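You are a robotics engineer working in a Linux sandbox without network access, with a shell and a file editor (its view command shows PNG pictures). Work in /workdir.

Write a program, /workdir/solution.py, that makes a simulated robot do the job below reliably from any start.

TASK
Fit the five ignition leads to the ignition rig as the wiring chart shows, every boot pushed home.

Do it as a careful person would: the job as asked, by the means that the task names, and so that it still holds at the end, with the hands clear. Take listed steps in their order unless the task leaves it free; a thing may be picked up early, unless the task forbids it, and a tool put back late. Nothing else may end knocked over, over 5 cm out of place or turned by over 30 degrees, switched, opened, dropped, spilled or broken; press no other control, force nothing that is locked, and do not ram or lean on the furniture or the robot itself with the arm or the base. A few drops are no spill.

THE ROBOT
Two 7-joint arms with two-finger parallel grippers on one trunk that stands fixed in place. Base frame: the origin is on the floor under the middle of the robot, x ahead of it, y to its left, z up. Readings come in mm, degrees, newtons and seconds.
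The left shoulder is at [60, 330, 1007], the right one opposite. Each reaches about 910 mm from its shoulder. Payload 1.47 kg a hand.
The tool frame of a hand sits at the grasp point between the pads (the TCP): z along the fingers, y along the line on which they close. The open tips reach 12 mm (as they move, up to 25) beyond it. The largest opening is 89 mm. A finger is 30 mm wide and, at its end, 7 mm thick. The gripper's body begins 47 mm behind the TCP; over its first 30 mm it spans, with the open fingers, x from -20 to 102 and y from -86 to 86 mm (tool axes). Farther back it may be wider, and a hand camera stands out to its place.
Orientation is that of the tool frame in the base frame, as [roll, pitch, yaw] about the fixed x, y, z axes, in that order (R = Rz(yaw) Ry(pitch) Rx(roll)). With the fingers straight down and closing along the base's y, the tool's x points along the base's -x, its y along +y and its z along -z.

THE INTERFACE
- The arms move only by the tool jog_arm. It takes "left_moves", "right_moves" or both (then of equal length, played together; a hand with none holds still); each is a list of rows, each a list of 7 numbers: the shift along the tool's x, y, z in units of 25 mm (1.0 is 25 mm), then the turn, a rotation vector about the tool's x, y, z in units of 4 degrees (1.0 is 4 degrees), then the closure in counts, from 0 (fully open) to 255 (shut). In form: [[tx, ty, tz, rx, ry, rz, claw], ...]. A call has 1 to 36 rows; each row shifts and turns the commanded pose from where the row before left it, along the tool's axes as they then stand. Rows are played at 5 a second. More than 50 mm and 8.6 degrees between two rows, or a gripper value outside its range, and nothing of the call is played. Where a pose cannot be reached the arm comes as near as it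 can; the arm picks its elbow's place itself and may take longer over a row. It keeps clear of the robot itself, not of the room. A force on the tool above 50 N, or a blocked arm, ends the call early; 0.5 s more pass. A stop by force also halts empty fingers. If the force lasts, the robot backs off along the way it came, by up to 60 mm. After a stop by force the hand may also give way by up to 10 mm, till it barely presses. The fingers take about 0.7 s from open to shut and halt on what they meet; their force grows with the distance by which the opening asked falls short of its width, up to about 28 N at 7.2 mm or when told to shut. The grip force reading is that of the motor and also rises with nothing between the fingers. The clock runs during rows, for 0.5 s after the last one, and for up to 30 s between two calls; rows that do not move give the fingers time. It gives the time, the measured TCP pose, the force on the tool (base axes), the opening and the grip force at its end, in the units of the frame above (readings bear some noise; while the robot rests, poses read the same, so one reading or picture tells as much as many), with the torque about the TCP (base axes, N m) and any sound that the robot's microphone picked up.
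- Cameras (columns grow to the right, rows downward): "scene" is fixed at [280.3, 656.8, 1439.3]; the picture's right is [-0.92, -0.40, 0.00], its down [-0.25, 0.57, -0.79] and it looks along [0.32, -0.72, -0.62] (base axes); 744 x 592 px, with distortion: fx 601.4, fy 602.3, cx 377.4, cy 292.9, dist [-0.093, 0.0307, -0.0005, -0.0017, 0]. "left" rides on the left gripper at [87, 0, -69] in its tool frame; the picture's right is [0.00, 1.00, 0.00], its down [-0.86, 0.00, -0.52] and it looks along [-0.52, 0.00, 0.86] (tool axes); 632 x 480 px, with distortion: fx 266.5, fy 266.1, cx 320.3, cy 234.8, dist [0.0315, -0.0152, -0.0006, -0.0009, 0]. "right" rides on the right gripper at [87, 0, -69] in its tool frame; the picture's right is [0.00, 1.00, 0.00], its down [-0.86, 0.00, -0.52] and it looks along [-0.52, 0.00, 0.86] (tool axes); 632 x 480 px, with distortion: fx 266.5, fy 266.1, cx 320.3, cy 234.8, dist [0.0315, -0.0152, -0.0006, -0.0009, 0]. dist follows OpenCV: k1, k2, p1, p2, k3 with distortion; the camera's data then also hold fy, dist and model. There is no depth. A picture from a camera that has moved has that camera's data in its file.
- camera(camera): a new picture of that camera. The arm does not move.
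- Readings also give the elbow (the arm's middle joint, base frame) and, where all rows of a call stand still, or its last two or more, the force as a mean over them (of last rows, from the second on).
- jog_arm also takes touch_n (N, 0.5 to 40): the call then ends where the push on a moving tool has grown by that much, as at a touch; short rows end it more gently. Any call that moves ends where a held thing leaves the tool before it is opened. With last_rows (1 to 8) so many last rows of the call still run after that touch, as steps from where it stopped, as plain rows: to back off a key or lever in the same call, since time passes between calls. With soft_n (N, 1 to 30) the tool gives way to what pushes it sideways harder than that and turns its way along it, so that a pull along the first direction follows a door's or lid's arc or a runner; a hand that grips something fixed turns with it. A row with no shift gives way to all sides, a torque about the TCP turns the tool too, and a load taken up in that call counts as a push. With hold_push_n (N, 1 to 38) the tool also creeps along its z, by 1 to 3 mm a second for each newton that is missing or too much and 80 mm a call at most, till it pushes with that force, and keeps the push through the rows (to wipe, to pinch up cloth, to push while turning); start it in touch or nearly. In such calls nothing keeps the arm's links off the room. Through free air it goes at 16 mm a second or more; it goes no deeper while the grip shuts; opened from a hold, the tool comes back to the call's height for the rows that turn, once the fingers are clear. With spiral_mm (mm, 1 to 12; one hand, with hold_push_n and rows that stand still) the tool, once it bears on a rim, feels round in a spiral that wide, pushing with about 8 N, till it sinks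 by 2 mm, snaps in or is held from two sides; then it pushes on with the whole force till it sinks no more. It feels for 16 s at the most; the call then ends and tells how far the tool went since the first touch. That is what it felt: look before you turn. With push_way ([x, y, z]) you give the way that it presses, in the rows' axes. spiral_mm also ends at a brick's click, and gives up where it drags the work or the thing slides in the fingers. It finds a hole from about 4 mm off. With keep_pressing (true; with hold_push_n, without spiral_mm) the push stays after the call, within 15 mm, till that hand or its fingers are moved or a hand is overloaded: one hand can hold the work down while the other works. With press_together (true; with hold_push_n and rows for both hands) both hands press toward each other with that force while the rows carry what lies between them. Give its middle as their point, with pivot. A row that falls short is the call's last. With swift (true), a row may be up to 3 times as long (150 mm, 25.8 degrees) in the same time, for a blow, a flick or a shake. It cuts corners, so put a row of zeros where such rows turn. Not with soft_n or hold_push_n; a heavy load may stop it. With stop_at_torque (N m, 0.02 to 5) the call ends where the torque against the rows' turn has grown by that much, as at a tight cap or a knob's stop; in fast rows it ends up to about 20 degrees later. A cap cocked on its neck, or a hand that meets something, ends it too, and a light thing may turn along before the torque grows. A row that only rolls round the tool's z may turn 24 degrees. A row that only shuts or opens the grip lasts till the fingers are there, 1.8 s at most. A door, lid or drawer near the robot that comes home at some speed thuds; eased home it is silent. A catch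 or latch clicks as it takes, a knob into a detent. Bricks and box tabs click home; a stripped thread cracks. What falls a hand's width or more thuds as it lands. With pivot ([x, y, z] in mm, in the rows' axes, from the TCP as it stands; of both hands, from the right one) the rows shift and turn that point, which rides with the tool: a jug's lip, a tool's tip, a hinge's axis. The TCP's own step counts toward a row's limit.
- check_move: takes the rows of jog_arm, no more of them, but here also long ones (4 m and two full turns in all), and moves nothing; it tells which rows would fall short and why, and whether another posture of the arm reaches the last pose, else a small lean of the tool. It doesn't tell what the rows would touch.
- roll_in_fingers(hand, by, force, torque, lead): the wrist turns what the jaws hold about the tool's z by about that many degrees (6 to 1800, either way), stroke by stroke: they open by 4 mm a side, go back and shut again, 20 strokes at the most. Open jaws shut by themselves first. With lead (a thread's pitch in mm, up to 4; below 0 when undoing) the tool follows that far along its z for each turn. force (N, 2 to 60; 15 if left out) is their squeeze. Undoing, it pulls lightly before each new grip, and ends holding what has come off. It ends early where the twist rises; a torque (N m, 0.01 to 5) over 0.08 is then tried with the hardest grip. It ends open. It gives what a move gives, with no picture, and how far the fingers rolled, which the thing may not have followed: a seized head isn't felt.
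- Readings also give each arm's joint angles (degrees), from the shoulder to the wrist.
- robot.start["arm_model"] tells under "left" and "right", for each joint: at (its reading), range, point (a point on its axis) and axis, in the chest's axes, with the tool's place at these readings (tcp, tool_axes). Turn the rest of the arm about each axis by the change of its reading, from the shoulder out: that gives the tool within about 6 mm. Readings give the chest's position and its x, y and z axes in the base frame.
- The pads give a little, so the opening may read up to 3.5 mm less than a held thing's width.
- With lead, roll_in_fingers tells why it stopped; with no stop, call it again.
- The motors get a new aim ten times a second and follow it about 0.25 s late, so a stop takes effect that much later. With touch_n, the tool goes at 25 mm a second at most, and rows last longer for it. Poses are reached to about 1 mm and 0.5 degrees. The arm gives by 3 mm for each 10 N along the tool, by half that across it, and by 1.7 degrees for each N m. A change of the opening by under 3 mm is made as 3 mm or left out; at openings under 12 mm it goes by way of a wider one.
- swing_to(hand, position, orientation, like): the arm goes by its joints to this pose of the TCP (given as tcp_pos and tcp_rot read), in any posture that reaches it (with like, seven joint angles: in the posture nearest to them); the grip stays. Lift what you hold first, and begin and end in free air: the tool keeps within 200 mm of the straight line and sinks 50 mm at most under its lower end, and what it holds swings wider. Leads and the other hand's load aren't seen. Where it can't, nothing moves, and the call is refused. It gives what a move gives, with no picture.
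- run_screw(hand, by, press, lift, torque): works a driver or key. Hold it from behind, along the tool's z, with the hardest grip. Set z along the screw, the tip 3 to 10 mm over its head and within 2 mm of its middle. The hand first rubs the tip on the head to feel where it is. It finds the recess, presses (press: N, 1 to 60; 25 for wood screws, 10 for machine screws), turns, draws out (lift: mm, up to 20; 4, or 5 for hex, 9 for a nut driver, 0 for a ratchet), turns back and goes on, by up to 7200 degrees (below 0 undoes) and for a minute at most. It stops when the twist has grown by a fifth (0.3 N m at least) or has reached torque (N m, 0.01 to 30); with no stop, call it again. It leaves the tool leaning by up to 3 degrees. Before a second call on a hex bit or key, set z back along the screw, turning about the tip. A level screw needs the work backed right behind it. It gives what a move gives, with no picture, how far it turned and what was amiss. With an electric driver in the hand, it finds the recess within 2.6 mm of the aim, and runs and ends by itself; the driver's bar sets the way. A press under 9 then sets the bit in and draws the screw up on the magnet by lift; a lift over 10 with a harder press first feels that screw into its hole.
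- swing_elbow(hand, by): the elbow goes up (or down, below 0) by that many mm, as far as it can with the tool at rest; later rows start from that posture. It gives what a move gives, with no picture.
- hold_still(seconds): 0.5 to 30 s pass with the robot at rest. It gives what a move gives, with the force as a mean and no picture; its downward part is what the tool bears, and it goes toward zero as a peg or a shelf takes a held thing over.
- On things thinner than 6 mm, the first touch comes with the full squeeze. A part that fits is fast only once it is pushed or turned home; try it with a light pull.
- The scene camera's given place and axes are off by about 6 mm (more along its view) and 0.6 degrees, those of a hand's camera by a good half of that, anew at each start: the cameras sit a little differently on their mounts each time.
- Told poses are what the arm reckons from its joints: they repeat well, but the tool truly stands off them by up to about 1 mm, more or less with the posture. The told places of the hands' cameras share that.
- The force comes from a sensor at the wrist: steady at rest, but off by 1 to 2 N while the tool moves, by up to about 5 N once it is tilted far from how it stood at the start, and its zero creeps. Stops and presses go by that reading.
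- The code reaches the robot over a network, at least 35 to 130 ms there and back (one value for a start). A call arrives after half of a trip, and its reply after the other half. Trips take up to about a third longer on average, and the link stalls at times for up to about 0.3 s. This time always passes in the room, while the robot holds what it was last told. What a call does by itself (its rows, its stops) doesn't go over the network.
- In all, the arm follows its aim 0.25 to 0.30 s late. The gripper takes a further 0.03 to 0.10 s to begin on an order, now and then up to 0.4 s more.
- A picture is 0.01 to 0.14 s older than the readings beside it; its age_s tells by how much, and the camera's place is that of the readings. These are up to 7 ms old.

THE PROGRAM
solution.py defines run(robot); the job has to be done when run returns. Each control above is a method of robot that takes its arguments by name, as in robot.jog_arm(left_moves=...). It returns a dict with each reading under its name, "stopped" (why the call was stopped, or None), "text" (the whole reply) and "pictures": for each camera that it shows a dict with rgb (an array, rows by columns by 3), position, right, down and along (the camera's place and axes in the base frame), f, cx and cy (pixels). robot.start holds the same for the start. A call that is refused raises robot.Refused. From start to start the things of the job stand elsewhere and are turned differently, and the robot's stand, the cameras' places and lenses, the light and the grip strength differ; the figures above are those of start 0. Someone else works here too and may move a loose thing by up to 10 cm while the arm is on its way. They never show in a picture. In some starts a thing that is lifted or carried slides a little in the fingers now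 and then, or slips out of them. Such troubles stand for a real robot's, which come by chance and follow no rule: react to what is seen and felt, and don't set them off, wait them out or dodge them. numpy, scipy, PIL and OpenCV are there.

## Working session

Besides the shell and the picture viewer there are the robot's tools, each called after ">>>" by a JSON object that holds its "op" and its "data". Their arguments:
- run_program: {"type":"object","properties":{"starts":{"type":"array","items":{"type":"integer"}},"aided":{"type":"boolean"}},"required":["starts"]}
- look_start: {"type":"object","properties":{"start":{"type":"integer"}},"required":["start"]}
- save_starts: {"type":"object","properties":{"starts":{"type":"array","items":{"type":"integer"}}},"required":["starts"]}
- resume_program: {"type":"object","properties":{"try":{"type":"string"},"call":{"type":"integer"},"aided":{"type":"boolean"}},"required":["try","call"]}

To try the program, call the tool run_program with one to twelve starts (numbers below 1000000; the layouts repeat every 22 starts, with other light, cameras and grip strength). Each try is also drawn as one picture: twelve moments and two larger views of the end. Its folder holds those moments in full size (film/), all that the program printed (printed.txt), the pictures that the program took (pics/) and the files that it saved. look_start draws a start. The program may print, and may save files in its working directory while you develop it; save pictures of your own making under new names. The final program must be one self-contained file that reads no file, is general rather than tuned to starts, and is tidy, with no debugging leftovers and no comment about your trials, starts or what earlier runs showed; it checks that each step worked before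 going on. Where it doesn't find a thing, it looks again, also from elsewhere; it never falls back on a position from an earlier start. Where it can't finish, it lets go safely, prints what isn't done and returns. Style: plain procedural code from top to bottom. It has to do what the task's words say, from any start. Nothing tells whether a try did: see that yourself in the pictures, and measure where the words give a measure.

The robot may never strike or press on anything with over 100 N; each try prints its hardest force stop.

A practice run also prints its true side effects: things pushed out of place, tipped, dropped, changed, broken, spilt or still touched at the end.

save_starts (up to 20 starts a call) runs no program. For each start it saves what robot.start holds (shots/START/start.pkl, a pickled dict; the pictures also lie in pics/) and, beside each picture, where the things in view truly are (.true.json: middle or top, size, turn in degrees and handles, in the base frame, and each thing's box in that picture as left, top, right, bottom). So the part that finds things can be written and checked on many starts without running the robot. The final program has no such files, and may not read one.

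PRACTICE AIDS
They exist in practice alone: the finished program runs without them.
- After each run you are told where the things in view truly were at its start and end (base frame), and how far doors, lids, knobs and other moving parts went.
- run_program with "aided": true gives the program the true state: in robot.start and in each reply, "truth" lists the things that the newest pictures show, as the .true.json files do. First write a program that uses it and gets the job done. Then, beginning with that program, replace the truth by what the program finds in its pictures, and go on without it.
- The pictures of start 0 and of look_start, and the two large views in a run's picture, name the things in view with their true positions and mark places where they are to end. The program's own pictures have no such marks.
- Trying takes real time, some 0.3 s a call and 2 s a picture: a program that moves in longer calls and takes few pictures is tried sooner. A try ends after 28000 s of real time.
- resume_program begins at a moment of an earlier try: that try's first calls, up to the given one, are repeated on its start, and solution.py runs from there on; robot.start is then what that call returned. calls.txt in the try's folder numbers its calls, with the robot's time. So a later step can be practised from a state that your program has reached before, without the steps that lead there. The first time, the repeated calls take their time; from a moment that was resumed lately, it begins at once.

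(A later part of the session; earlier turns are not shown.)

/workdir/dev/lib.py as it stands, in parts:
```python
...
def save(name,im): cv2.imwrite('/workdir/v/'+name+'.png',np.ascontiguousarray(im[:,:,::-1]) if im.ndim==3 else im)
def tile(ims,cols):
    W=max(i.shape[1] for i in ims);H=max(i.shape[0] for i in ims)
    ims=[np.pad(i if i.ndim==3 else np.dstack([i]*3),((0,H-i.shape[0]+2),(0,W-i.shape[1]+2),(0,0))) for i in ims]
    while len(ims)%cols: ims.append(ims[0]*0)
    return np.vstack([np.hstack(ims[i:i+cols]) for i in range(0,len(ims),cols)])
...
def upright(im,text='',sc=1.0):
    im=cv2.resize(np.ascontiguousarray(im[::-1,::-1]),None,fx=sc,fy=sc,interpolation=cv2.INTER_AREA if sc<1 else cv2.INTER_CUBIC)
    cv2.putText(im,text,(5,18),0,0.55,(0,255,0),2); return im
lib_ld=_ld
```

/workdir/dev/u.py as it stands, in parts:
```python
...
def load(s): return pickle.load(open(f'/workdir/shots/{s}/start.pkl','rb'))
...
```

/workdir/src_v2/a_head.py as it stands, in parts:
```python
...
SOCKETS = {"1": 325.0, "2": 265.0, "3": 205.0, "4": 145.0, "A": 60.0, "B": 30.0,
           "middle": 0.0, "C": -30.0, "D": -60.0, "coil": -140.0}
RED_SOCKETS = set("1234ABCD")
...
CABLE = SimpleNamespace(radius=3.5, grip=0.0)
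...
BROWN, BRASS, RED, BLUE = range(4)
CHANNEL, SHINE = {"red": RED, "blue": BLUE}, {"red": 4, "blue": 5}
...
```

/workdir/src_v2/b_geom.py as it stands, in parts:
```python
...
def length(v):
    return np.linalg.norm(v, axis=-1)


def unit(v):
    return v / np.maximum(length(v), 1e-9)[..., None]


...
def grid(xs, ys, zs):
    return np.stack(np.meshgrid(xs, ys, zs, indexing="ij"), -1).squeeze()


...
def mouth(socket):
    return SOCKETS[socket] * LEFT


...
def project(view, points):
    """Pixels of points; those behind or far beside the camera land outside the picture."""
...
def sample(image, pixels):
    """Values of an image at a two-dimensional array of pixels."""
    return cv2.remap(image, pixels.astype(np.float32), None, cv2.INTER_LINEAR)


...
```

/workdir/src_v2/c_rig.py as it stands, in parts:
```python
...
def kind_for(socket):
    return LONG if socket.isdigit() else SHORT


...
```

```bash
cd /workdir && grep -n -B3 -A62 "HELD before" runs/016_start74/log.txt | tail -150 | grep -v "      push" | cut -c1-190 | tail -75
```

```text
682-  #430 673.4 withdraw L [-123.8  440.4  190.6] [ 7.8 -8.  -0.2] F [-0.1 -0.3  0. ] w 88.8 J [ -14    9   15  102   -1   78 -171]  
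683-  #431 674.2 withdraw R [-123.9 -240.8  190.4] [-8.  -7.8  0.1] F [-0.6 -0.9  0.8] w 88.8 J [  -9    9    6  101    0   78 -175]  
684-  #432 676.4 survey L [-124.   220.9  190. ] [ 8.  -7.9  0.1] F [0.2 0.1 0.1] w 88.8 J [   3   19   24   90   -3   79 -145]  
685-  #433 pic 71 left ['survey', 'next_step']
686-  #434 678.7 survey L [-124.1  441.4  191. ] [ 8.1 -8.   0. ] F [-0.1 -0.6  0.1] w 88.8 J [ -14    9   15  102   -1   78 -170]  
687-  #435 pic 72 left ['survey', 'next_step']
688-  #436 681.0 survey R [-123.4  -20.4  190.3] [-7.9 -7.8  0.1] F [-0.  -1.1  0.4] w 88.8 J [   6   16   16   93    0   78 -150]  
689-  #437 pic 73 right ['survey', 'next_step']
690-  #438 683.3 survey R [-125.1 -241.2  191.8] [-8.4 -8.2  0. ] F [-0.3 -0.6  1. ] w 88.8 J [ -10    9    6  101    0   78 -175]  
691-  #439 pic 74 right ['survey', 'next_step']
692-   OUT 4 -0.75
693-   OUT C -0.5
694-   OUT 3 0.25
695-   OUT B -0.5
696-   OUT 2 -0.5
697-   OUT D 0.5
698-   OUT 1 -1.75
699-   OUT A 0.25
700-   OUT middle -1.25
701-STEP blue middle coil 1 t 683.3
702-   LEAD blue bur 0 ('r', [-250.0, -194.0], -114)
703-  #440 690.9 aim_at_boot R [-181.  -200.1   82.5] [-114.1   -7.9  -25.7] F [-0.3 -0.1  0.2] w 88.8 J [ -6  15   0 112  16  76 -78]  
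704-  #441 pic 75 right ['aim_at_boot', 'pick']
705-  #442 693.8 hover R [-245.9 -185.    27.4] [-113.6   -0.2   -0.4] F [-0.2 -0.7  0.9] w 88.8 J [  0  -5   4 149   1  36 -63]  
706-  #443 pic 76 right ['hover', 'aim_at_boot']
707-   TRUTH quality 0.70 8.0 est [-250.3 -193.9  -50.5] -115.3 -12.3 err(along,across,z) [ 1.  -0.7 -1.7] yaw -54.0 tilt 83
708-   GRASP right 8.0 along -10.0 turn 0.0 lean 0.0 roll 0.0 depth 6.5
709-  #444 696.7 close_on R [-246.2 -185.3   -5.1] [-115.5    0.1    0.3] F [-0.1 -1.1  1.2] w 22.8 J [  0   0   4 151   0  29 -60]  
710-  #445 699.7 close_on R [-245.8 -184.9  -32.6] [-115.5   -0.     0.3] F [-0.  -0.8  1.5] w 22.8 J [  0   5   4 151  -2  24 -59]  
711-  #446 700.9 set_opening R [-246.1 -184.7  -32.6] [-115.5    0.1    0. ] F [-0.5 -0.6  4. ] w 15.6 J [  0   5   4 151  -1  24 -59]  
712-  #447 705.9 fit_blue R [-245.8 -185.    62.8] [-115.5    0.1    0.1] F [-0.  -0.9  0.9] w 15.2 J [  0 -10   4 147   1  43 -61]  
713-  #448 713.5 fit_blue R [ -85.3 -165.    61.9] [ 0.  -0.   0.1] F [ 0.1 -0.7  0.3] w 15.6 J [  -2   18    8  112   -3   50 -173]  
714-  #449 714.9 insert R [ -43.4 -139.9   62.5] [ 0.1 -0.   0.1] F [-0.1 -0.9  0.3] w 15.6 J [   0   26    9  101   -5   54 -170]  
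715-  #450 717.9 insert R [ -43.2 -140.3   17.8] [ 0.  -0.   0.1] F [-0.2 -0.8  0.5] w 15.2 J [   0   30    9  103   -6   48 -169]  
716-  #451 pic 77 right ['log_held', 'insert']
717:   HELD before right assumed [-10.1   0.   17.6] 0.0 true-assumed [ 0.9  0.2 -1. ] yaw 65.0 tilt 83
718-  #452 719.6 insert R [ -37.8 -139.8   17.7] [ 0.  -0.   0.1] F [-0.2 -0.8  0.5] w 15.2 J [   0   31    9  101   -6   48 -169]  
719-  #453 722.0 push_home R [ -30.5 -139.8   17.4] [ 0.  -0.   0.1] F [-0.6 -1.3  0.5] w 15.2 J [   0   32    9   99   -6   49 -169] row 9 (right hand): the force on the tool changed by as 
721-  #454 722.8 push_home R [ -30.4 -139.6   17.6] [ 0.  -0.2  0.1] F [-5.4 -2.2  3.2] w 15.2 J [   0   32    9   99   -6   50 -169]  
723-  #455 723.6 push_home R [ -30.2 -139.7   17.9] [ 0.  -0.6 -0. ] F [-9.9 -2.6  4.4] w 15.2 J [   0   33    9   98   -6   50 -169]  
725-  #456 724.4 push_home R [ -29.7 -139.7   18.4] [ 0.1 -0.7  0.1] F [-12.7  -2.    5.1] w 15.2 J [   0   33    9   98   -6   51 -169]  
727-  #457 725.2 push_home R [ -27.2 -140.    19.4] [ 0.  -0.   0.1] F [-1.3 -1.3  0.6] w 15.2 J [   0   32    9   98   -6   50 -169]  
728-   MISSED coil 0.0
729-  #458 pic 78 right ['log_held', 'insert']
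730-   HELD missed right assumed [-10.1   0.   17.6] 0.0 true-assumed [ 0.9 -0.1 -1.4] yaw 65.0 tilt 83
731-  #459 727.8 insert R [ -36.9 -140.3   18.3] [ 0.  -0.   0.1] F [-0.4 -0.9  0.7] w 15.2 J [   0   31    9  101   -6   49 -169]  
732-  #460 729.4 insert R [ -38.  -140.3   15.1] [ 0.   0.1 -0.4] F [-0.7 -1.   0.9] w 15.2 J [   0   31    9  101   -6   48 -168]  
733-  #461 731.8 push_home R [ -31.3 -140.3   14.8] [ 0.  -0.1 -0.4] F [-0.9 -0.8  0.3] w 15.2 J [   0   32    9   99   -7   49 -168] row 9 (right hand): the force on the tool changed by as 
735-  #462 732.5 push_home R [ -31.2 -140.2   14.8] [-0.1 -0.3 -0.5] F [-5.7 -1.5  2.3] w 15.2 J [   0   32    9   99   -7   50 -168]  
737-  #463 733.3 push_home R [ -31.2 -140.    14.7] [-0.1 -0.6 -0.5] F [-10.9  -1.6   4.3] w 15.2 J [   0   33    9   98   -7   50 -168]  
739-  #464 734.1 push_home R [ -31.  -139.8   14.5] [-0.1 -0.9 -0.6] F [-15.   -1.8   4.6] w 15.2 J [   0   33    9   98   -7   50 -168]  
741-  #465 734.9 push_home R [ -31.1 -139.8   14.3] [ 0.  -0.6 -0.5] F [-6.3 -1.3  0. ] w 15.2 J [   0   33    9   98   -7   50 -168]  
742-  #466 735.7 push_home R [ -31.2 -139.8   14.3] [ 0.  -0.5 -0.5] F [-3.9 -0.6 -0.6] w 15.2 J [   0   33    9   99   -7   50 -168]  
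743-  #467 736.5 push_home R [ -31.2 -140.1   15.2] [ 0.  -0.4 -0.4] F [-2.4 -0.1 -0.6] w 15.2 J [   0   32    9   99   -7   50 -168]  
744-   MISSED coil -3.0
745-  #468 pic 79 right ['log_held', 'insert']
746-   HELD missed right assumed [-10.1   0.   17.6] 0.0 true-assumed [ 0.7  0.2 -0.6] yaw 65.0 tilt 82
747-  #469 738.6 insert R [ -35.4 -140.2   16. ] [0.  0.1 0.2] F [ 0.2 -1.   0.7] w 15.2 J [  -1   31    9  101   -6   48 -169]  
748-  #470 740.2 insert R [ -38.  -139.9   19.9] [0.  0.1 0.2] F [ 0.2 -1.6  1. ] w 15.2 J [  -1   31    9  101   -6   48 -169]  
749-  #471 742.6 push_home R [ -28.8 -140.1   19.6] [ 0.  -0.   0.2] F [-2.2 -1.5  1.4] w 15.2 J [  -1   32    9   99   -6   50 -169]  
751-  #472 743.4 push_home R [ -28.3 -140.2   19.6] [ 0.  -0.3  0.2] F [-5.7 -1.4  1.2] w 15.2 J [  -1   32    9   98   -6   50 -169]  
753-  #473 744.1 push_home R [ -27.8 -140.    19.4] [ 0.  -0.1 -0.2] F [-9.4 -2.1  2.5] w 15.2 J [   0   33    9   98   -7   50 -169]  
755-  #474 744.9 push_home R [ -26.9 -139.9   19.4] [ 0.1 -0.3 -0.2] F [-12.6  -1.8   3.4] w 15.2 J [   0   33    9   98   -7   50 -169]  
757-  #475 745.7 push_home R [ -26.3 -140.1   19.5] [ 0.  -0.5 -0.2] F [-13.8  -2.2   2.9] w 15.2 J [   0   33    9   97   -7   51 -169]  
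759-  #476 746.5 push_home R [ -25.3 -140.    19.4] [ 0.1 -0.6 -0.2] F [-16.7  -1.8   4.2] w 15.2 J [   0   33    9   97   -7   51 -169]  
761-  #477 747.3 push_home R [ -24.8 -139.9   19.4] [ 0.  -0.7 -0.2] F [-21.9  -2.5   5. ] w 15.2 J [   0   34    9   96   -7   51 -169]  
763-  #478 748.1 push_home R [ -24.8 -139.7   19.7] [ 0.1 -0.7 -0.2] F [-25.   -2.4   4.9] w 15.2 J [   0   34    9   96   -7   51 -169]  
765-  #479 748.9 push_home R [ -24.7 -139.8   19.7] [ 0.  -0.9 -0.2] F [-30.4  -3.4   7.2] w 15.2 J [   0   34    9   96   -7   52 -169]  
767-  #480 749.7 push_home R [ -24.6 -139.8   19.9] [ 0.1 -1.3 -0.2] F [-33.8  -3.3   6.3] w 15.2 J [   0   34    9   95   -6   52 -169]  
769-  #481 750.5 push_home R [ -24.4 -139.9   19.9] [ 0.1 -1.5 -0.2] F [-35.   -2.8   5.6] w 15.2 J [   0   34    9   95   -6   53 -169]  
771-  #482 751.3 push_home R [ -24.1 -139.8   19.5] [ 0.1 -1.9 -0.2] F [-38.8  -3.8   5.2] w 15.2 J [   0   35    9   94   -6   54 -169]  
773-  #483 752.1 push_home R [ -23.6 -139.9   19.2] [ 0.1 -2.2 -0.3] F [-40.2  -3.4   5.2] w 15.2 J [   0   35    9   94   -6   54 -169]  
775-  #484 752.9 push_home R [ -22.8 -140.    18.8] [ 0.2 -2.3 -0.3] F [-40.3  -2.7   4.5] w 14.7 J [   0   35    9   93   -6   54 -169]  
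777-  #485 753.7 push_home R [ -21.7 -140.2   18. ] [ 0.2 -2.4 -0.3] F [-39.7  -3.    4.6] w 14.7 J [   0   36    9   93   -7   54 -169]  
779-  #486 754.5 push_home R [ -20.5 -140.3   17.7] [ 0.3 -2.6 -0.3] F [-39.3  -2.5   4.2] w 14.7 J [   0   36    9   92   -7   55 -169]  
```

```bash
cd /workdir && for d in runs/016_start*; do echo $d; grep -A3 "^STEP blue" $d/log.txt | grep -E "STEP|LEAD|SHIFT" | cut -c1-150 | head -8; done
```

```text
runs/016_start66
STEP blue middle coil 0 t 604.0
   LEAD blue bur 0 ('l', [-104.0, -140.0], 66) ('r', [-242.0, -452.0], -114)
STEP blue middle coil 1 t 672.9
   LEAD blue bur 0 ('r', [-272.0, -178.0], -126)
runs/016_start67
STEP blue middle coil 0 t 666.2
   LEAD blue bur 0 ('l', [-132.0, -122.0], 90) ('r', [-142.0, -462.0], -96)
STEP blue middle coil 1 t 734.9
   LEAD blue bur 0 ('r', [-248.0, -196.0], -114)
STEP blue middle coil 1 t 784.1
STEP blue middle coil 0 t 840.3
STEP blue middle coil 0 t 854.0
STEP blue middle coil 0 t 867.8
runs/016_start68
STEP blue middle coil 0 t 748.4
   LEAD blue bur 0 ('l', [-68.0, 180.0], 84) ('r', [-98.0, -150.0], -96)
   SHIFT 2.0 right blue 8.0 [ -98.  -150.   -51.2] -> [-210.  -450.   -59.2] -105 11
STEP blue middle coil 0 t 806.1
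   LEAD blue bur 0 ('l', [-124.0, -124.0], 78) ('r', [-210.0, -454.0], -102)
STEP blue middle coil 0 t 843.9
   LEAD blue bur 0 ('l', [-118.0, -118.0], 72) ('r', [-210.0, -444.0], -108)
STEP blue middle coil 1 t 915.1
runs/016_start69
STEP blue middle coil 0 t 649.2
   LEAD blue bur 0 ('l', [-44.0, 98.0], 84) ('r', [-50.0, -236.0], -90)
   SHIFT 2.3 right blue 8.0 [ -50.  -236.   -51.2] -> [-240.  -450.   -59.2] -115 55
STEP blue middle coil 0 t 709.3
   LEAD blue bur 0 ('l', [-108.0, -138.0], 72) ('r', [-242.0, -452.0], -114)
STEP blue middle coil 1 t 782.3
   LEAD blue bur 0 ('r', [-272.0, -178.0], -120)
runs/016_start70
STEP blue middle coil 0 t 670.9
   LEAD blue bur 0 ('l', [-38.0, 144.0], 90) ('r', [-52.0, -192.0], -90)
   SHIFT 2.9 right blue 8.0 [ -52.  -192.   -51.2] -> [-240.  -450.   -59.2] -113 54
STEP blue middle coil 0 t 733.1
   LEAD blue bur 0 ('l', [-112.0, -136.0], 66) ('r', [-242.0, -454.0], -114)
STEP blue middle coil 1 t 808.1
   LEAD blue bur 0 ('r', [-272.0, -176.0], -120)
runs/016_start71
STEP blue middle coil 0 t 709.4
   LEAD blue bur 0 ('l', [-132.0, -122.0], 72) ('r', [-230.0, -448.0], -108)
STEP blue middle coil 1 t 777.8
   LEAD blue bur 0 ('r', [-272.0, -178.0], -120)
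STEP blue middle coil 1 t 927.4
   LEAD blue bur 0 ('r', [-192.0, -228.0], -96)
STEP blue middle coil 1 t 1022.2
   LEAD blue bur 0 ('r', [-258.0, -186.0], -114)
runs/016_start72
STEP blue middle coil 0 t 1234.3
   LEAD blue bur 0 ('l', [-34.0, 164.0], 90) ('r', [-32.0, -168.0], -90)
   SHIFT 3.9 right blue 8.0 [ -32.  -168.   -51.2] -> [-240.  -450.   -59.2] -113 62
STEP blue middle coil 0 t 1302.8
   LEAD blue bur 0 ('l', [-116.0, -134.0], 72) ('r', [-242.0, -452.0], -114)
STEP blue middle coil 1 t 1378.2
   LEAD blue bur 0 ('r', [-262.0, -182.0], -114)
STEP blue middle coil 1 t 1513.4
runs/016_start73
STEP blue middle coil 0 t 739.1
   LEAD blue bur 0 ('l', [-150.0, -112.0], 96) ('r', [-140.0, -452.0], -90)
STEP blue middle coil 1 t 810.0
   LEAD blue bur 0 ('r', [-240.0, -202.0], -108)
runs/016_start74
STEP blue middle coil 0 t 615.7
   LEAD blue bur 0 ('l', [-116.0, -120.0], 78) ('r', [-192.0, -452.0], -102)
STEP blue middle coil 1 t 683.3
   LEAD blue bur 0 ('r', [-250.0, -194.0], -114)
runs/016_start75
runs/016_start76
STEP blue middle coil 0 t 1203.3
   LEAD blue bur 0 ('l', [-192.0, -118.0], 84) ('r', [-238.0, -454.0], -96)
STEP blue middle coil 1 t 1271.9
   LEAD blue bur 0 ('r', [-264.0, -186.0], -120)
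runs/016_start77
STEP blue middle coil 0 t 490.7
   LEAD blue bur 0 ('l', [-70.0, 228.0], 96) ('r', [-42.0, -110.0], -84)
   SHIFT 4.0 right blue 8.0 [ -42.  -110.   -51.2] -> [-190.  -450.   -59.2] -104 52
STEP blue middle coil 0 t 548.9
   LEAD blue bur 0 ('l', [-126.0, -124.0], 72) ('r', [-198.0, -454.0], -96)
STEP blue middle coil 1 t 618.7
   LEAD blue bur 0 ('r', [-264.0, -180.0], -120)
STEP blue middle coil 1 t 712.9
```

```bash
cd /workdir && cat dev/t35.py dev/t36.py dev/surveys.py; grep -h -B3 -A3 "slipped" runs/016_start*/log.txt | grep -E "^  #|SETB" | cut -c1-260 | head -60
```

```text
# all surveys of a batch: boots found against the truth; cached
from lib import *
out=[]
for d in sorted(glob.glob('/workdir/runs/%s_start*'%sys.argv[1])):
    run=os.path.basename(d)
    fs=[f for f in sorted(glob.glob(d+'/snap*.pkl')) if 'survey' in pickle.load(open(f,'rb'))['tag']]
    last=None
    for k in range(len(fs)//4):
        ss=[lib_ld(f) for f in fs[4*k:4*k+4]]
        tb=truth_boots(ss); key=sorted(tuple(b['centre']) for b in tb)
        if key==last: continue
        last=key
        vs=[s['view'] for s in ss]
        out.append(dict(run=run,k=k,shares=bench_map(vs).astype(np.float16),rgb=rgb_map(vs),seated=set(ss[0]['seated']),truth=tb,things=[t for s in ss for t in s['things']],rig=ss[0]['rig'],files=fs[4*k:4*k+4]))
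pickle.dump(out,open('/workdir/dev/surv_%s.pkl'%sys.argv[1],'wb')); print(len(out))
from lib import *
S=pickle.load(open('/workdir/dev/surv_016.pkl','rb'))
part=int(sys.argv[1])
for i,r in enumerate(S):
    if i%2!=part: continue
    sh=r['shares'].astype(np.float32); t0=time.time()
    seated=r['seated']
    boots=[b for b in find_boots(sh) if not (b.centre[0]>-50 and abs(direction(b.heading)[0])>0.85 and any(abs(b.centre[1]-SOCKETS[s])<35 for s in seated))]
    t1=time.time(); leads=pair_up(sh,boots); t2=time.time()
    loose=[t for t in r['truth'] if not (t['c'][0]>-20 and t['c'][2]>-10)]
    missed=[t['c'].round() for t in loose if not any(length(b.centre[:2]-t['c'][:2])<15 for b in boots)]
    extra=[b.centre.round() for b in boots if not any(length(b.centre[:2]-t['c'][:2])<15 for t in loose)]
    print(i,r['run'][-2:],r['k'],len(seated),'%.1f %.1f'%(t1-t0,t2-t1),[(l.colour[0],''.join(e[0] for e in l.ends),round(getattr(l,'cost',-1))) for l in leads],'MISS' if missed else '',*missed,'EXTRA' if extra else '',*extra,flush=True)
from lib import *
run=sys.argv[1]; want=[int(a) for a in sys.argv[2:]]
fs=[f for f in sorted(glob.glob(rundir(run)+'/snap*.pkl')) if 'survey' in pickle.load(open(f,'rb'))['tag']]
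ims=[]
for k in range(len(fs)//4):
    if want and k not in want: continue
    vs=[lib_ld(f)['view'] for f in fs[4*k:4*k+4]]
    ims.append(upright(rgb_map(vs),'step %d'%k,float(os.environ.get("SC",0.55))))
save('m1',tile(ims,int(os.environ.get("COLS",3))))
  #474 766.2 fit_blue R [ -84.  -165.1   63.4] [-0.1 -0.1  0. ] F [-0.1 -0.5 -0.6] w 15.5 J [  -2   18    8  112   -3   50 -172]  
  #475 767.6 insert R [ -43.  -139.6   64. ] [0.4 0.2 0.1] F [-0.  -0.9 -0.6] w 15.5 J [   0   26    9  101   -4   54 -170]  
  #476 770.8 insert R [ -43. -140.   18.] [-0.1 -0.3 -0. ] F [-0.  -0.8 -0.4] w 0.0 J [   0   30    8  102   -6   48 -169] row 13 (right hand): the held thing left the tool; the commanded pose is now th 
SETBACK the lead slipped out of the right hand
  #477 771.5 withdraw L [-124.5  441.   190.6] [ 7.9 -8.1  0. ] F [ 0.1 -0.  -0.3] w 88.8 J [ -20    9   22  102   -2   78 -170]  
  #478 772.9 withdraw R [ -42.3 -139.9   46.3] [-0.1 -0.2  0. ] F [-0.2 -0.7 -0.8] w 0.0 J [   0   28    9  101   -5   52 -169]  
  #479 774.9 withdraw R [-124.5 -241.7  190.5] [-7.9 -8.2  0. ] F [-0.1 -0.8 -0.6] w 88.8 J [  -9    9    6  101    0   78 -175]  
  #73 143.7 close_on R [-74.2 169.7 -31.1] [-92.8  -4.9  -0.3] F [-0.1 -0.2  0.5] w 22.4 J [ 14  39  29 104 -22  40 -33]  
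  #74 144.9 set_opening R [-74.2 169.4 -31.2] [-92.9  -4.9  -0.3] F [ 0.2 -0.6  0.4] w 14.8 J [ 14  39  29 104 -22  40 -33]  
  #75 147.8 carry_to R [-73.4 169.7  24.1] [-92.9  -4.9  -0.2] F [-0.  -0.4  0.2] w 0.0 J [ 12  33  32 103 -19  46 -35] row 13 (right hand): the held thing left the tool; the commanded pose is now th 
SETBACK the lead slipped out of the right hand
  #76 148.6 withdraw L [-124.4  440.1  191. ] [ 8.1 -8.  -0.1] F [0.4 0.1 0.3] w 88.8 J [  22  -11  -20  123   -2   75 -169]  
  #77 150.0 withdraw R [-72.8 167.1  52.2] [-92.8  -4.9  -0.2] F [ 0.2 -0.4  0.3] w 0.0 J [ 11  30  34 103 -17  49 -36]  
  #78 153.6 withdraw R [-125.3 -240.6  190.2] [-8.1 -8.   0.1] F [-0.2  0.1  0.6] w 88.8 J [   3  -10   -7  123   -1   75 -175]  
  #515 823.1 close_on R [-127.4 -132.7  -32.4] [-103.5    0.3    0.1] F [ 0.2 -1.5  1.1] w 22.7 J [-22  11  33 145 -14  26 -54]  ['stops so far: 1, the hardest at 51 N']
  #516 824.7 set_opening R [-127.3 -132.6  -32.2] [-103.7   -0.     0. ] F [ 0.2 -1.3  0.8] w 14.8 J [-22  11  33 145 -14  26 -54]  ['stops so far: 1, the hardest at 51 N']
  #517 828.8 fit_blue R [-126.8 -132.3   48.5] [-103.7   -0.     0.1] F [ 0.3 -1.3  0.9] w 0.0 J [-24  -4  36 143   4  41 -67] row 19 (right hand): the held thing left the tool; the commanded pose is now th ['heard: thud', 'stops so far: 1, the hardest at 51 N
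SETBACK the lead slipped out of the right hand
  #518 829.6 withdraw L [-124.2  440.9  191.2] [ 7.9 -8.  -0.1] F [0.1 0.3 0.7] w 88.8 J [  23  -11  -21  123   -3   75 -169]  ['stops so far: 1, the hardest at 51 N']
  #519 831.0 withdraw R [-127.2 -132.2   76.7] [-103.7   -0.     0. ] F [ 0.1 -1.4  0.7] w 0.0 J [-23  -9  35 141   7  46 -70]  ['stops so far: 1, the hardest at 51 N']
  #520 834.7 withdraw R [-123.5 -239.8  190.5] [-8.  -7.9  0.3] F [-0.2 -1.4  0.9] w 88.8 J [   4  -10   -8  123    0   75 -175]  ['stops so far: 1, the hardest at 51 N']
  #230 354.2 goes_taut L [-160.3  366.3  -12. ] [69.1 -0.1 -0.2] F [-0.4 -3.2 -0.2] w 11.6 J [   1   -1    4  154    0   27 -106] row 14 (left hand): the force on the tool changed by as much as was asked; the  
  #231 355.6 fit_red L [-160.5  346.3   39.5] [69.1  0.  -0.1] F [ 0.1 -0.1  0. ] w 11.6 J [   2  -10    6  151    2   38 -104] R [-204.1 -129.5   39.1] [-78.8   0.1  -0.3] F [-0.1  0.4  0.9] w 0.0 J [  5 -14  19 154   7  39 -83] row 5 (right hand): the held t
SETBACK the lead slipped out of the right hand
  #232 356.4 put_away L [-160.4  346.5   39.8] [69.1  0.  -0.1] F [ 0.1 -0.2 -0.2] w 11.6 J [   2  -10    6  151    2   38 -104]  
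  #233 358.4 carry_to L [-160.6  346.7   62.6] [69.1 -0.  -0.2] F [-0.  -0.3 -0.5] w 11.6 J [   3  -13    6  150    2   43 -104]  
  #234 362.0 carry_to L [-100.5  326.3   63.3] [90.   0.2 -0.2] F [-0.2 -0.1 -0.4] w 11.6 J [  2  -1   8 138   0  44 -80]  
  #354 569.8 close_on R [ -42.3 -155.   -28.1] [-85.3  -0.   21.3] F [1.3 0.5 1. ] w 23.2 J [ 12  22  -4 136   7   1 -93]  ['stops so far: 1']
  #355 571.1 set_opening R [ -42.  -154.9  -27.4] [-85.4  -0.1  21.4] F [1.9 0.3 2.4] w 14.8 J [ 12  22  -4 136   7   1 -93]  ['stops so far: 1']
  #356 574.6 carry_to R [ -42.4 -155.4   41.2] [-85.4  -0.1  21.3] F [1.1 0.5 0.4] w 0.0 J [ 15  11  -8 136   3  12 -90] row 16 (right hand): the held thing left the tool; the commanded pose is now th ['stops so far: 1']
SETBACK the lead slipped out of the right hand
  #357 575.5 withdraw L [-124.8  440.3  190. ] [ 8.1 -8.1 -0.1] F [ 0.3 -0.4  0.4] w 88.8 J [ -14   -1   14  113    2   76 -172]  ['stops so far: 1']
  #358 577.0 withdraw R [ -52.5 -156.2   66.9] [-85.3  -0.   21.3] F [1.1 0.6 0.7] w 0.0 J [ 16   6  -9 137   0  16 -88]  ['stops so far: 1']
  #359 580.6 withdraw R [-124.1 -240.1  191.3] [-8.  -7.8  0.1] F [0.6 0.8 0. ] w 88.8 J [   6   -1  -10  113    0   76 -176]  ['stops so far: 1']
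  #257 432.6 goes_taut L [-198.5  359.1  -11.4] [90.5 -0.   0. ] F [-0.9 -2.2  0.2] w 11.5 J [ 40 -11 -46 161 -17  28 -80] row 11 (left hand): the force on the tool changed by as much as was asked; the  
  #258 434.6 fit_red L [-198.4  329.    63.3] [90.5  0.2  0. ] F [-0.7  0.6 -0.1] w 11.5 J [ 37 -26 -36 156 -21  47 -70] R [-195.4 -135.6   63.4] [-90.3   0.2  -0.3] F [ 0.1 -0.1 -0.2] w 0.0 J [ 19 -11  11 148   3  44 -62] row 7 (right hand): the held thing le
SETBACK the lead slipped out of the right hand
  #259 435.5 put_away L [-198.4  329.2   63. ] [90.5  0.2  0. ] F [-0.7  0.7 -0.1] w 11.5 J [ 37 -26 -36 156 -21  47 -70]  
  #260 436.3 carry_to L [-198.4  329.1   63. ] [90.5  0.2  0. ] F [-0.5  0.8 -0.2] w 11.5 J [ 37 -26 -36 156 -21  47 -70]  
  #261 439.4 carry_to L [-149.6  328.4   62.9] [89.9 -0.2 -0.2] F [-1.2  1.1  0.1] w 11.5 J [ 42 -15 -40 148 -13  44 -77]  
  #325 520.3 carry_to R [-117.5 -266.2   74.8] [-92.1   0.1  10.3] F [ 0.5  0.1 -0.4] w 11.6 J [  3  14  -9 119   4  37 -97]  
  #326 527.9 carry_to R [-182.6 -421.    75.4] [-103.4   -0.3    0.2] F [ 0.3 -0.1 -0.5] w 11.6 J [  -5   16  -19  113    7   51 -105]  
  #327 532.1 carry_to R [-189.5 -448.3   -5.5] [-103.3    0.3    0. ] F [ 0.4 -0.3 -0.4] w 0.0 J [ -10   26  -17  115   11   41 -110] row 20 (right hand): the held thing left the tool; the commanded pose is now th 
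SETBACK the lead slipped out of the right hand
  #328 533.0 withdraw L [-124.   440.6  190.1] [ 8.1 -7.8 -0.1] F [ 0.3 -0.  -0.2] w 88.4 J [ -30   22   37   88  -11   82 -164]  
  #329 534.4 withdraw R [-189.4 -447.6   22.3] [-103.3    0.3    0. ] F [ 0.3 -0.3 -0.4] w 0.0 J [  -9   22  -18  114    9   44 -109]  
  #330 535.8 withdraw R [-189.7 -447.9   60.5] [-103.4    0.3    0. ] F [ 0.4 -0.5 -0.4] w 0.0 J [  -9   18  -19  113    7   50 -108]  
```

```bash
cd /workdir && cat > dev/t37.py <<'E'
from lib import *
S=pickle.load(open('/workdir/dev/surv_016.pkl','rb'))
ims=[upright(r['rgb'],'%s %d %d'%(r['run'][-2:],r['k'],len(r['seated'])),0.7) for r in S if (r['run'][-2:]=='67' and len(r['seated'])==9) or (r['run'][-2:]=='75' and len(r['seated'])>=6)]
save('m1',tile(ims[:6],2))
E
cd dev && python t37.py
```

```text
(no output)
```

View /workdir/v/m1.png

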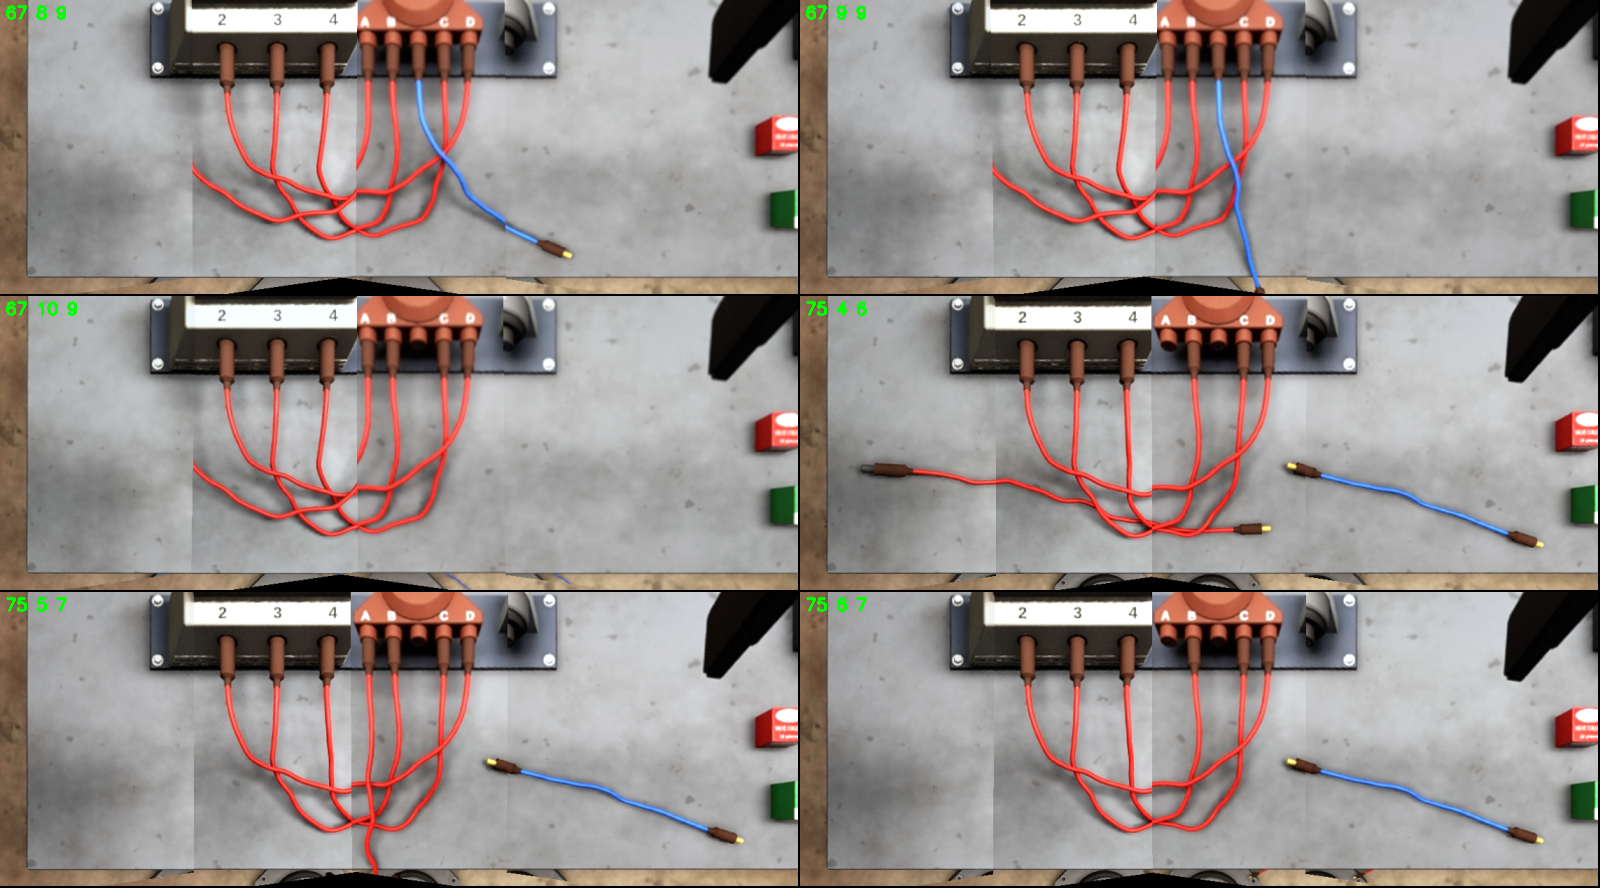

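```bash
cd /workdir && cat > dev/t38.py <<'E'
from lib import *
S=pickle.load(open('/workdir/dev/surv_016.pkl','rb'))
rows=[]
for r in S:
    views=[lib_ld(f)['view'] for f in r['files']]
    for socket in SOCKETS:
        kind, view = kind_for(socket), min(views, key=lambda view: length(view.place - mouth(socket)))
        tb=[t for t in r['truth'] if abs(t['c'][1]-SOCKETS[socket])<4 and abs(t['c'][2])<4 and t['c'][0]>-40]
        body = mouth(socket) + grid(np.arange(-28.0, -15.0), np.arange(-6.0, 7.0), [4.0])
        brown=sample(view.shares, project(view, body))[..., BROWN].mean()
        outs = np.arange(-8.0, 20.0, 0.25)
        top = mouth(socket) + CABLE.radius * unit((view.place - mouth(socket)) * [0.0, 1.0, 1.0])
        line = top + grid(kind.tail - kind.front - outs, [-1.5, 0.0, 1.5], [0.0])
        colours = sample(view.rgb, project(view, line)).mean(1)
        change = length(colours - colours[:12].mean(0))
        i=np.argmax(change > 0.5 * change.max()); out=outs[i]
        ch=CHANNEL['red' if socket in RED_SOCKETS else 'blue']
        sh=sample(view.shares, project(view, line)).mean(1)
        cab=sh[i+6:i+30,ch].mean() if i+6<len(outs) else 0
        neck=sh[max(i-28,0):max(i-6,1),BROWN].mean()
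        rows.append((r['run'][-2:],r['k'],socket,bool(tb),socket in r['seated'],brown,cab,neck,out,(-tb[0]['c'][0]-kind.front) if tb else np.nan))
pickle.dump(rows,open('/tmp/rows.pkl','wb'))
for s in SOCKETS:
    a=np.array([x[5:] for x in rows if x[2]==s and x[3]]); b=np.array([x[5:] for x in rows if x[2]==s and not x[3]])
    print(s,'seated',len(a),'min',a.min(0) if len(a) else '', 'max out',a[:,3].max() if len(a) else '','err',(np.mean(a[:,3]-a[:,4]),np.std(a[:,3]-a[:,4])) if len(a) else '')
    print('    empty',len(b),'both>',[(x[0],x[1],np.round(x[5:8],2)) for x in rows if x[2]==s and not x[3] and x[5]>0.2 and x[6]>0.25])
E
cd dev && python t38.py
```

```text
1 seated 53 min [ 1.    0.86  0.95 -2.   -2.04] max out 0.5 err (np.float64(0.2455050247455653), np.float64(0.5366397500035637))
    empty 79 both> []
2 seated 70 min [ 1.    0.97  0.91 -1.5  -1.84] max out 0.75 err (np.float64(0.361091865138399), np.float64(0.4881127328157798))
    empty 62 both> [('73', 0, array([0.33, 1.  , 0.  ], dtype=float32))]
3 seated 91 min [ 1.    0.89  0.94 -1.25 -1.5 ] max out 1.5 err (np.float64(0.6725405317561648), np.float64(0.5891826512268367))
    empty 41 both> [('66', 0, array([0.28, 0.76, 0.  ], dtype=float32)), ('66', 1, array([0.33, 0.98, 0.  ], dtype=float32)), ('66', 2, array([0.26, 0.94, 0.  ], dtype=float32)), ('73', 0, array([0.45, 1.  , 0.  ], dtype=float32))]
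4 seated 107 min [ 1.    0.55  0.88 -1.25 -1.43] max out 1.25 err (np.float64(0.43349342983889855), np.float64(0.5842899828537425))
    empty 25 both> [('73', 0, array([0.63, 0.79, 0.  ], dtype=float32))]
A seated 54 min [ 0.75  0.58  0.87 -1.5  -0.68] max out 1.25 err (np.float64(0.22846146256895333), np.float64(0.7323043598784347))
    empty 78 both> []
B seated 91 min [ 0.88  0.46  0.77 -1.25 -0.64] max out 1.75 err (np.float64(0.3221426934839166), np.float64(0.7460112497347099))
    empty 41 both> []
middle seated 32 min [ 0.88  0.47  0.53 -2.25 -0.63] max out 0.5 err (np.float64(-0.5628136820713902), np.float64(0.6086354395147404))
    empty 100 both> []
C seated 111 min [ 0.89  0.54  0.69 -1.5  -0.64] max out 2.0 err (np.float64(0.29860106886248877), np.float64(0.6128699875912744))
    empty 21 both> []
D seated 70 min [ 0.83  0.69  0.86 -0.75 -0.64] max out 2.25 err (np.float64(0.22006781724834437), np.float64(0.6502707179788462))
    empty 62 both> []
coil seated 8 min [ 0.76  0.77  0.6  -1.75 -0.64] max out 0.25 err (np.float64(-0.7704693810478802), np.float64(0.6657526358242021))
    empty 124 both> []
```

```bash
cd /workdir && python - <<'E'
import pickle,numpy as np
rows=pickle.load(open('/tmp/rows.pkl','rb'))
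e=sorted([(round(float(sum(x[5:8])),2),x[0],x[1],x[2],np.round(np.array(x[5:8],float),2).tolist()) for x in rows if not x[3]],reverse=True)
print(*e[:14],sep='\n')
s=sorted([(round(float(sum(x[5:8])),2),x[0],x[1],x[2],np.round(np.array(x[5:8],float),2).tolist()) for x in rows if x[3]])
print(*s[:6],sep='\n')
E
```

```text
(1.45, '73', 0, '3', [0.45, 1.0, 0.0])
(1.42, '73', 0, '4', [0.63, 0.79, 0.0])
(1.33, '73', 0, '2', [0.33, 1.0, 0.0])
(1.31, '66', 1, '3', [0.33, 0.98, 0.0])
(1.2, '66', 2, '3', [0.26, 0.94, 0.0])
(1.04, '66', 0, '3', [0.28, 0.76, 0.0])
(1.02, '76', 0, '3', [0.26, 0.0, 0.76])
(0.96, '66', 0, '4', [0.3, 0.0, 0.66])
(0.39, '71', 0, '4', [0.39, 0.0, 0.0])
(0.39, '66', 2, '4', [0.39, 0.0, 0.0])
(0.38, '66', 1, '4', [0.38, 0.0, 0.0])
(0.36, '72', 1, '3', [0.36, 0.0, 0.0])
(0.35, '72', 0, '3', [0.35, 0.0, 0.0])
(0.35, '67', 0, '4', [0.35, 0.0, 0.0])
(1.98, '77', 10, 'middle', [0.88, 0.47, 0.64])
(2.11, '77', 4, 'B', [0.88, 0.46, 0.77])
(2.13, '77', 7, 'C', [0.89, 0.55, 0.69])
(2.19, '77', 3, 'B', [0.88, 0.5, 0.81])
(2.19, '77', 15, 'C', [0.9, 0.54, 0.75])
(2.21, '77', 16, 'coil', [0.76, 0.77, 0.68])
```

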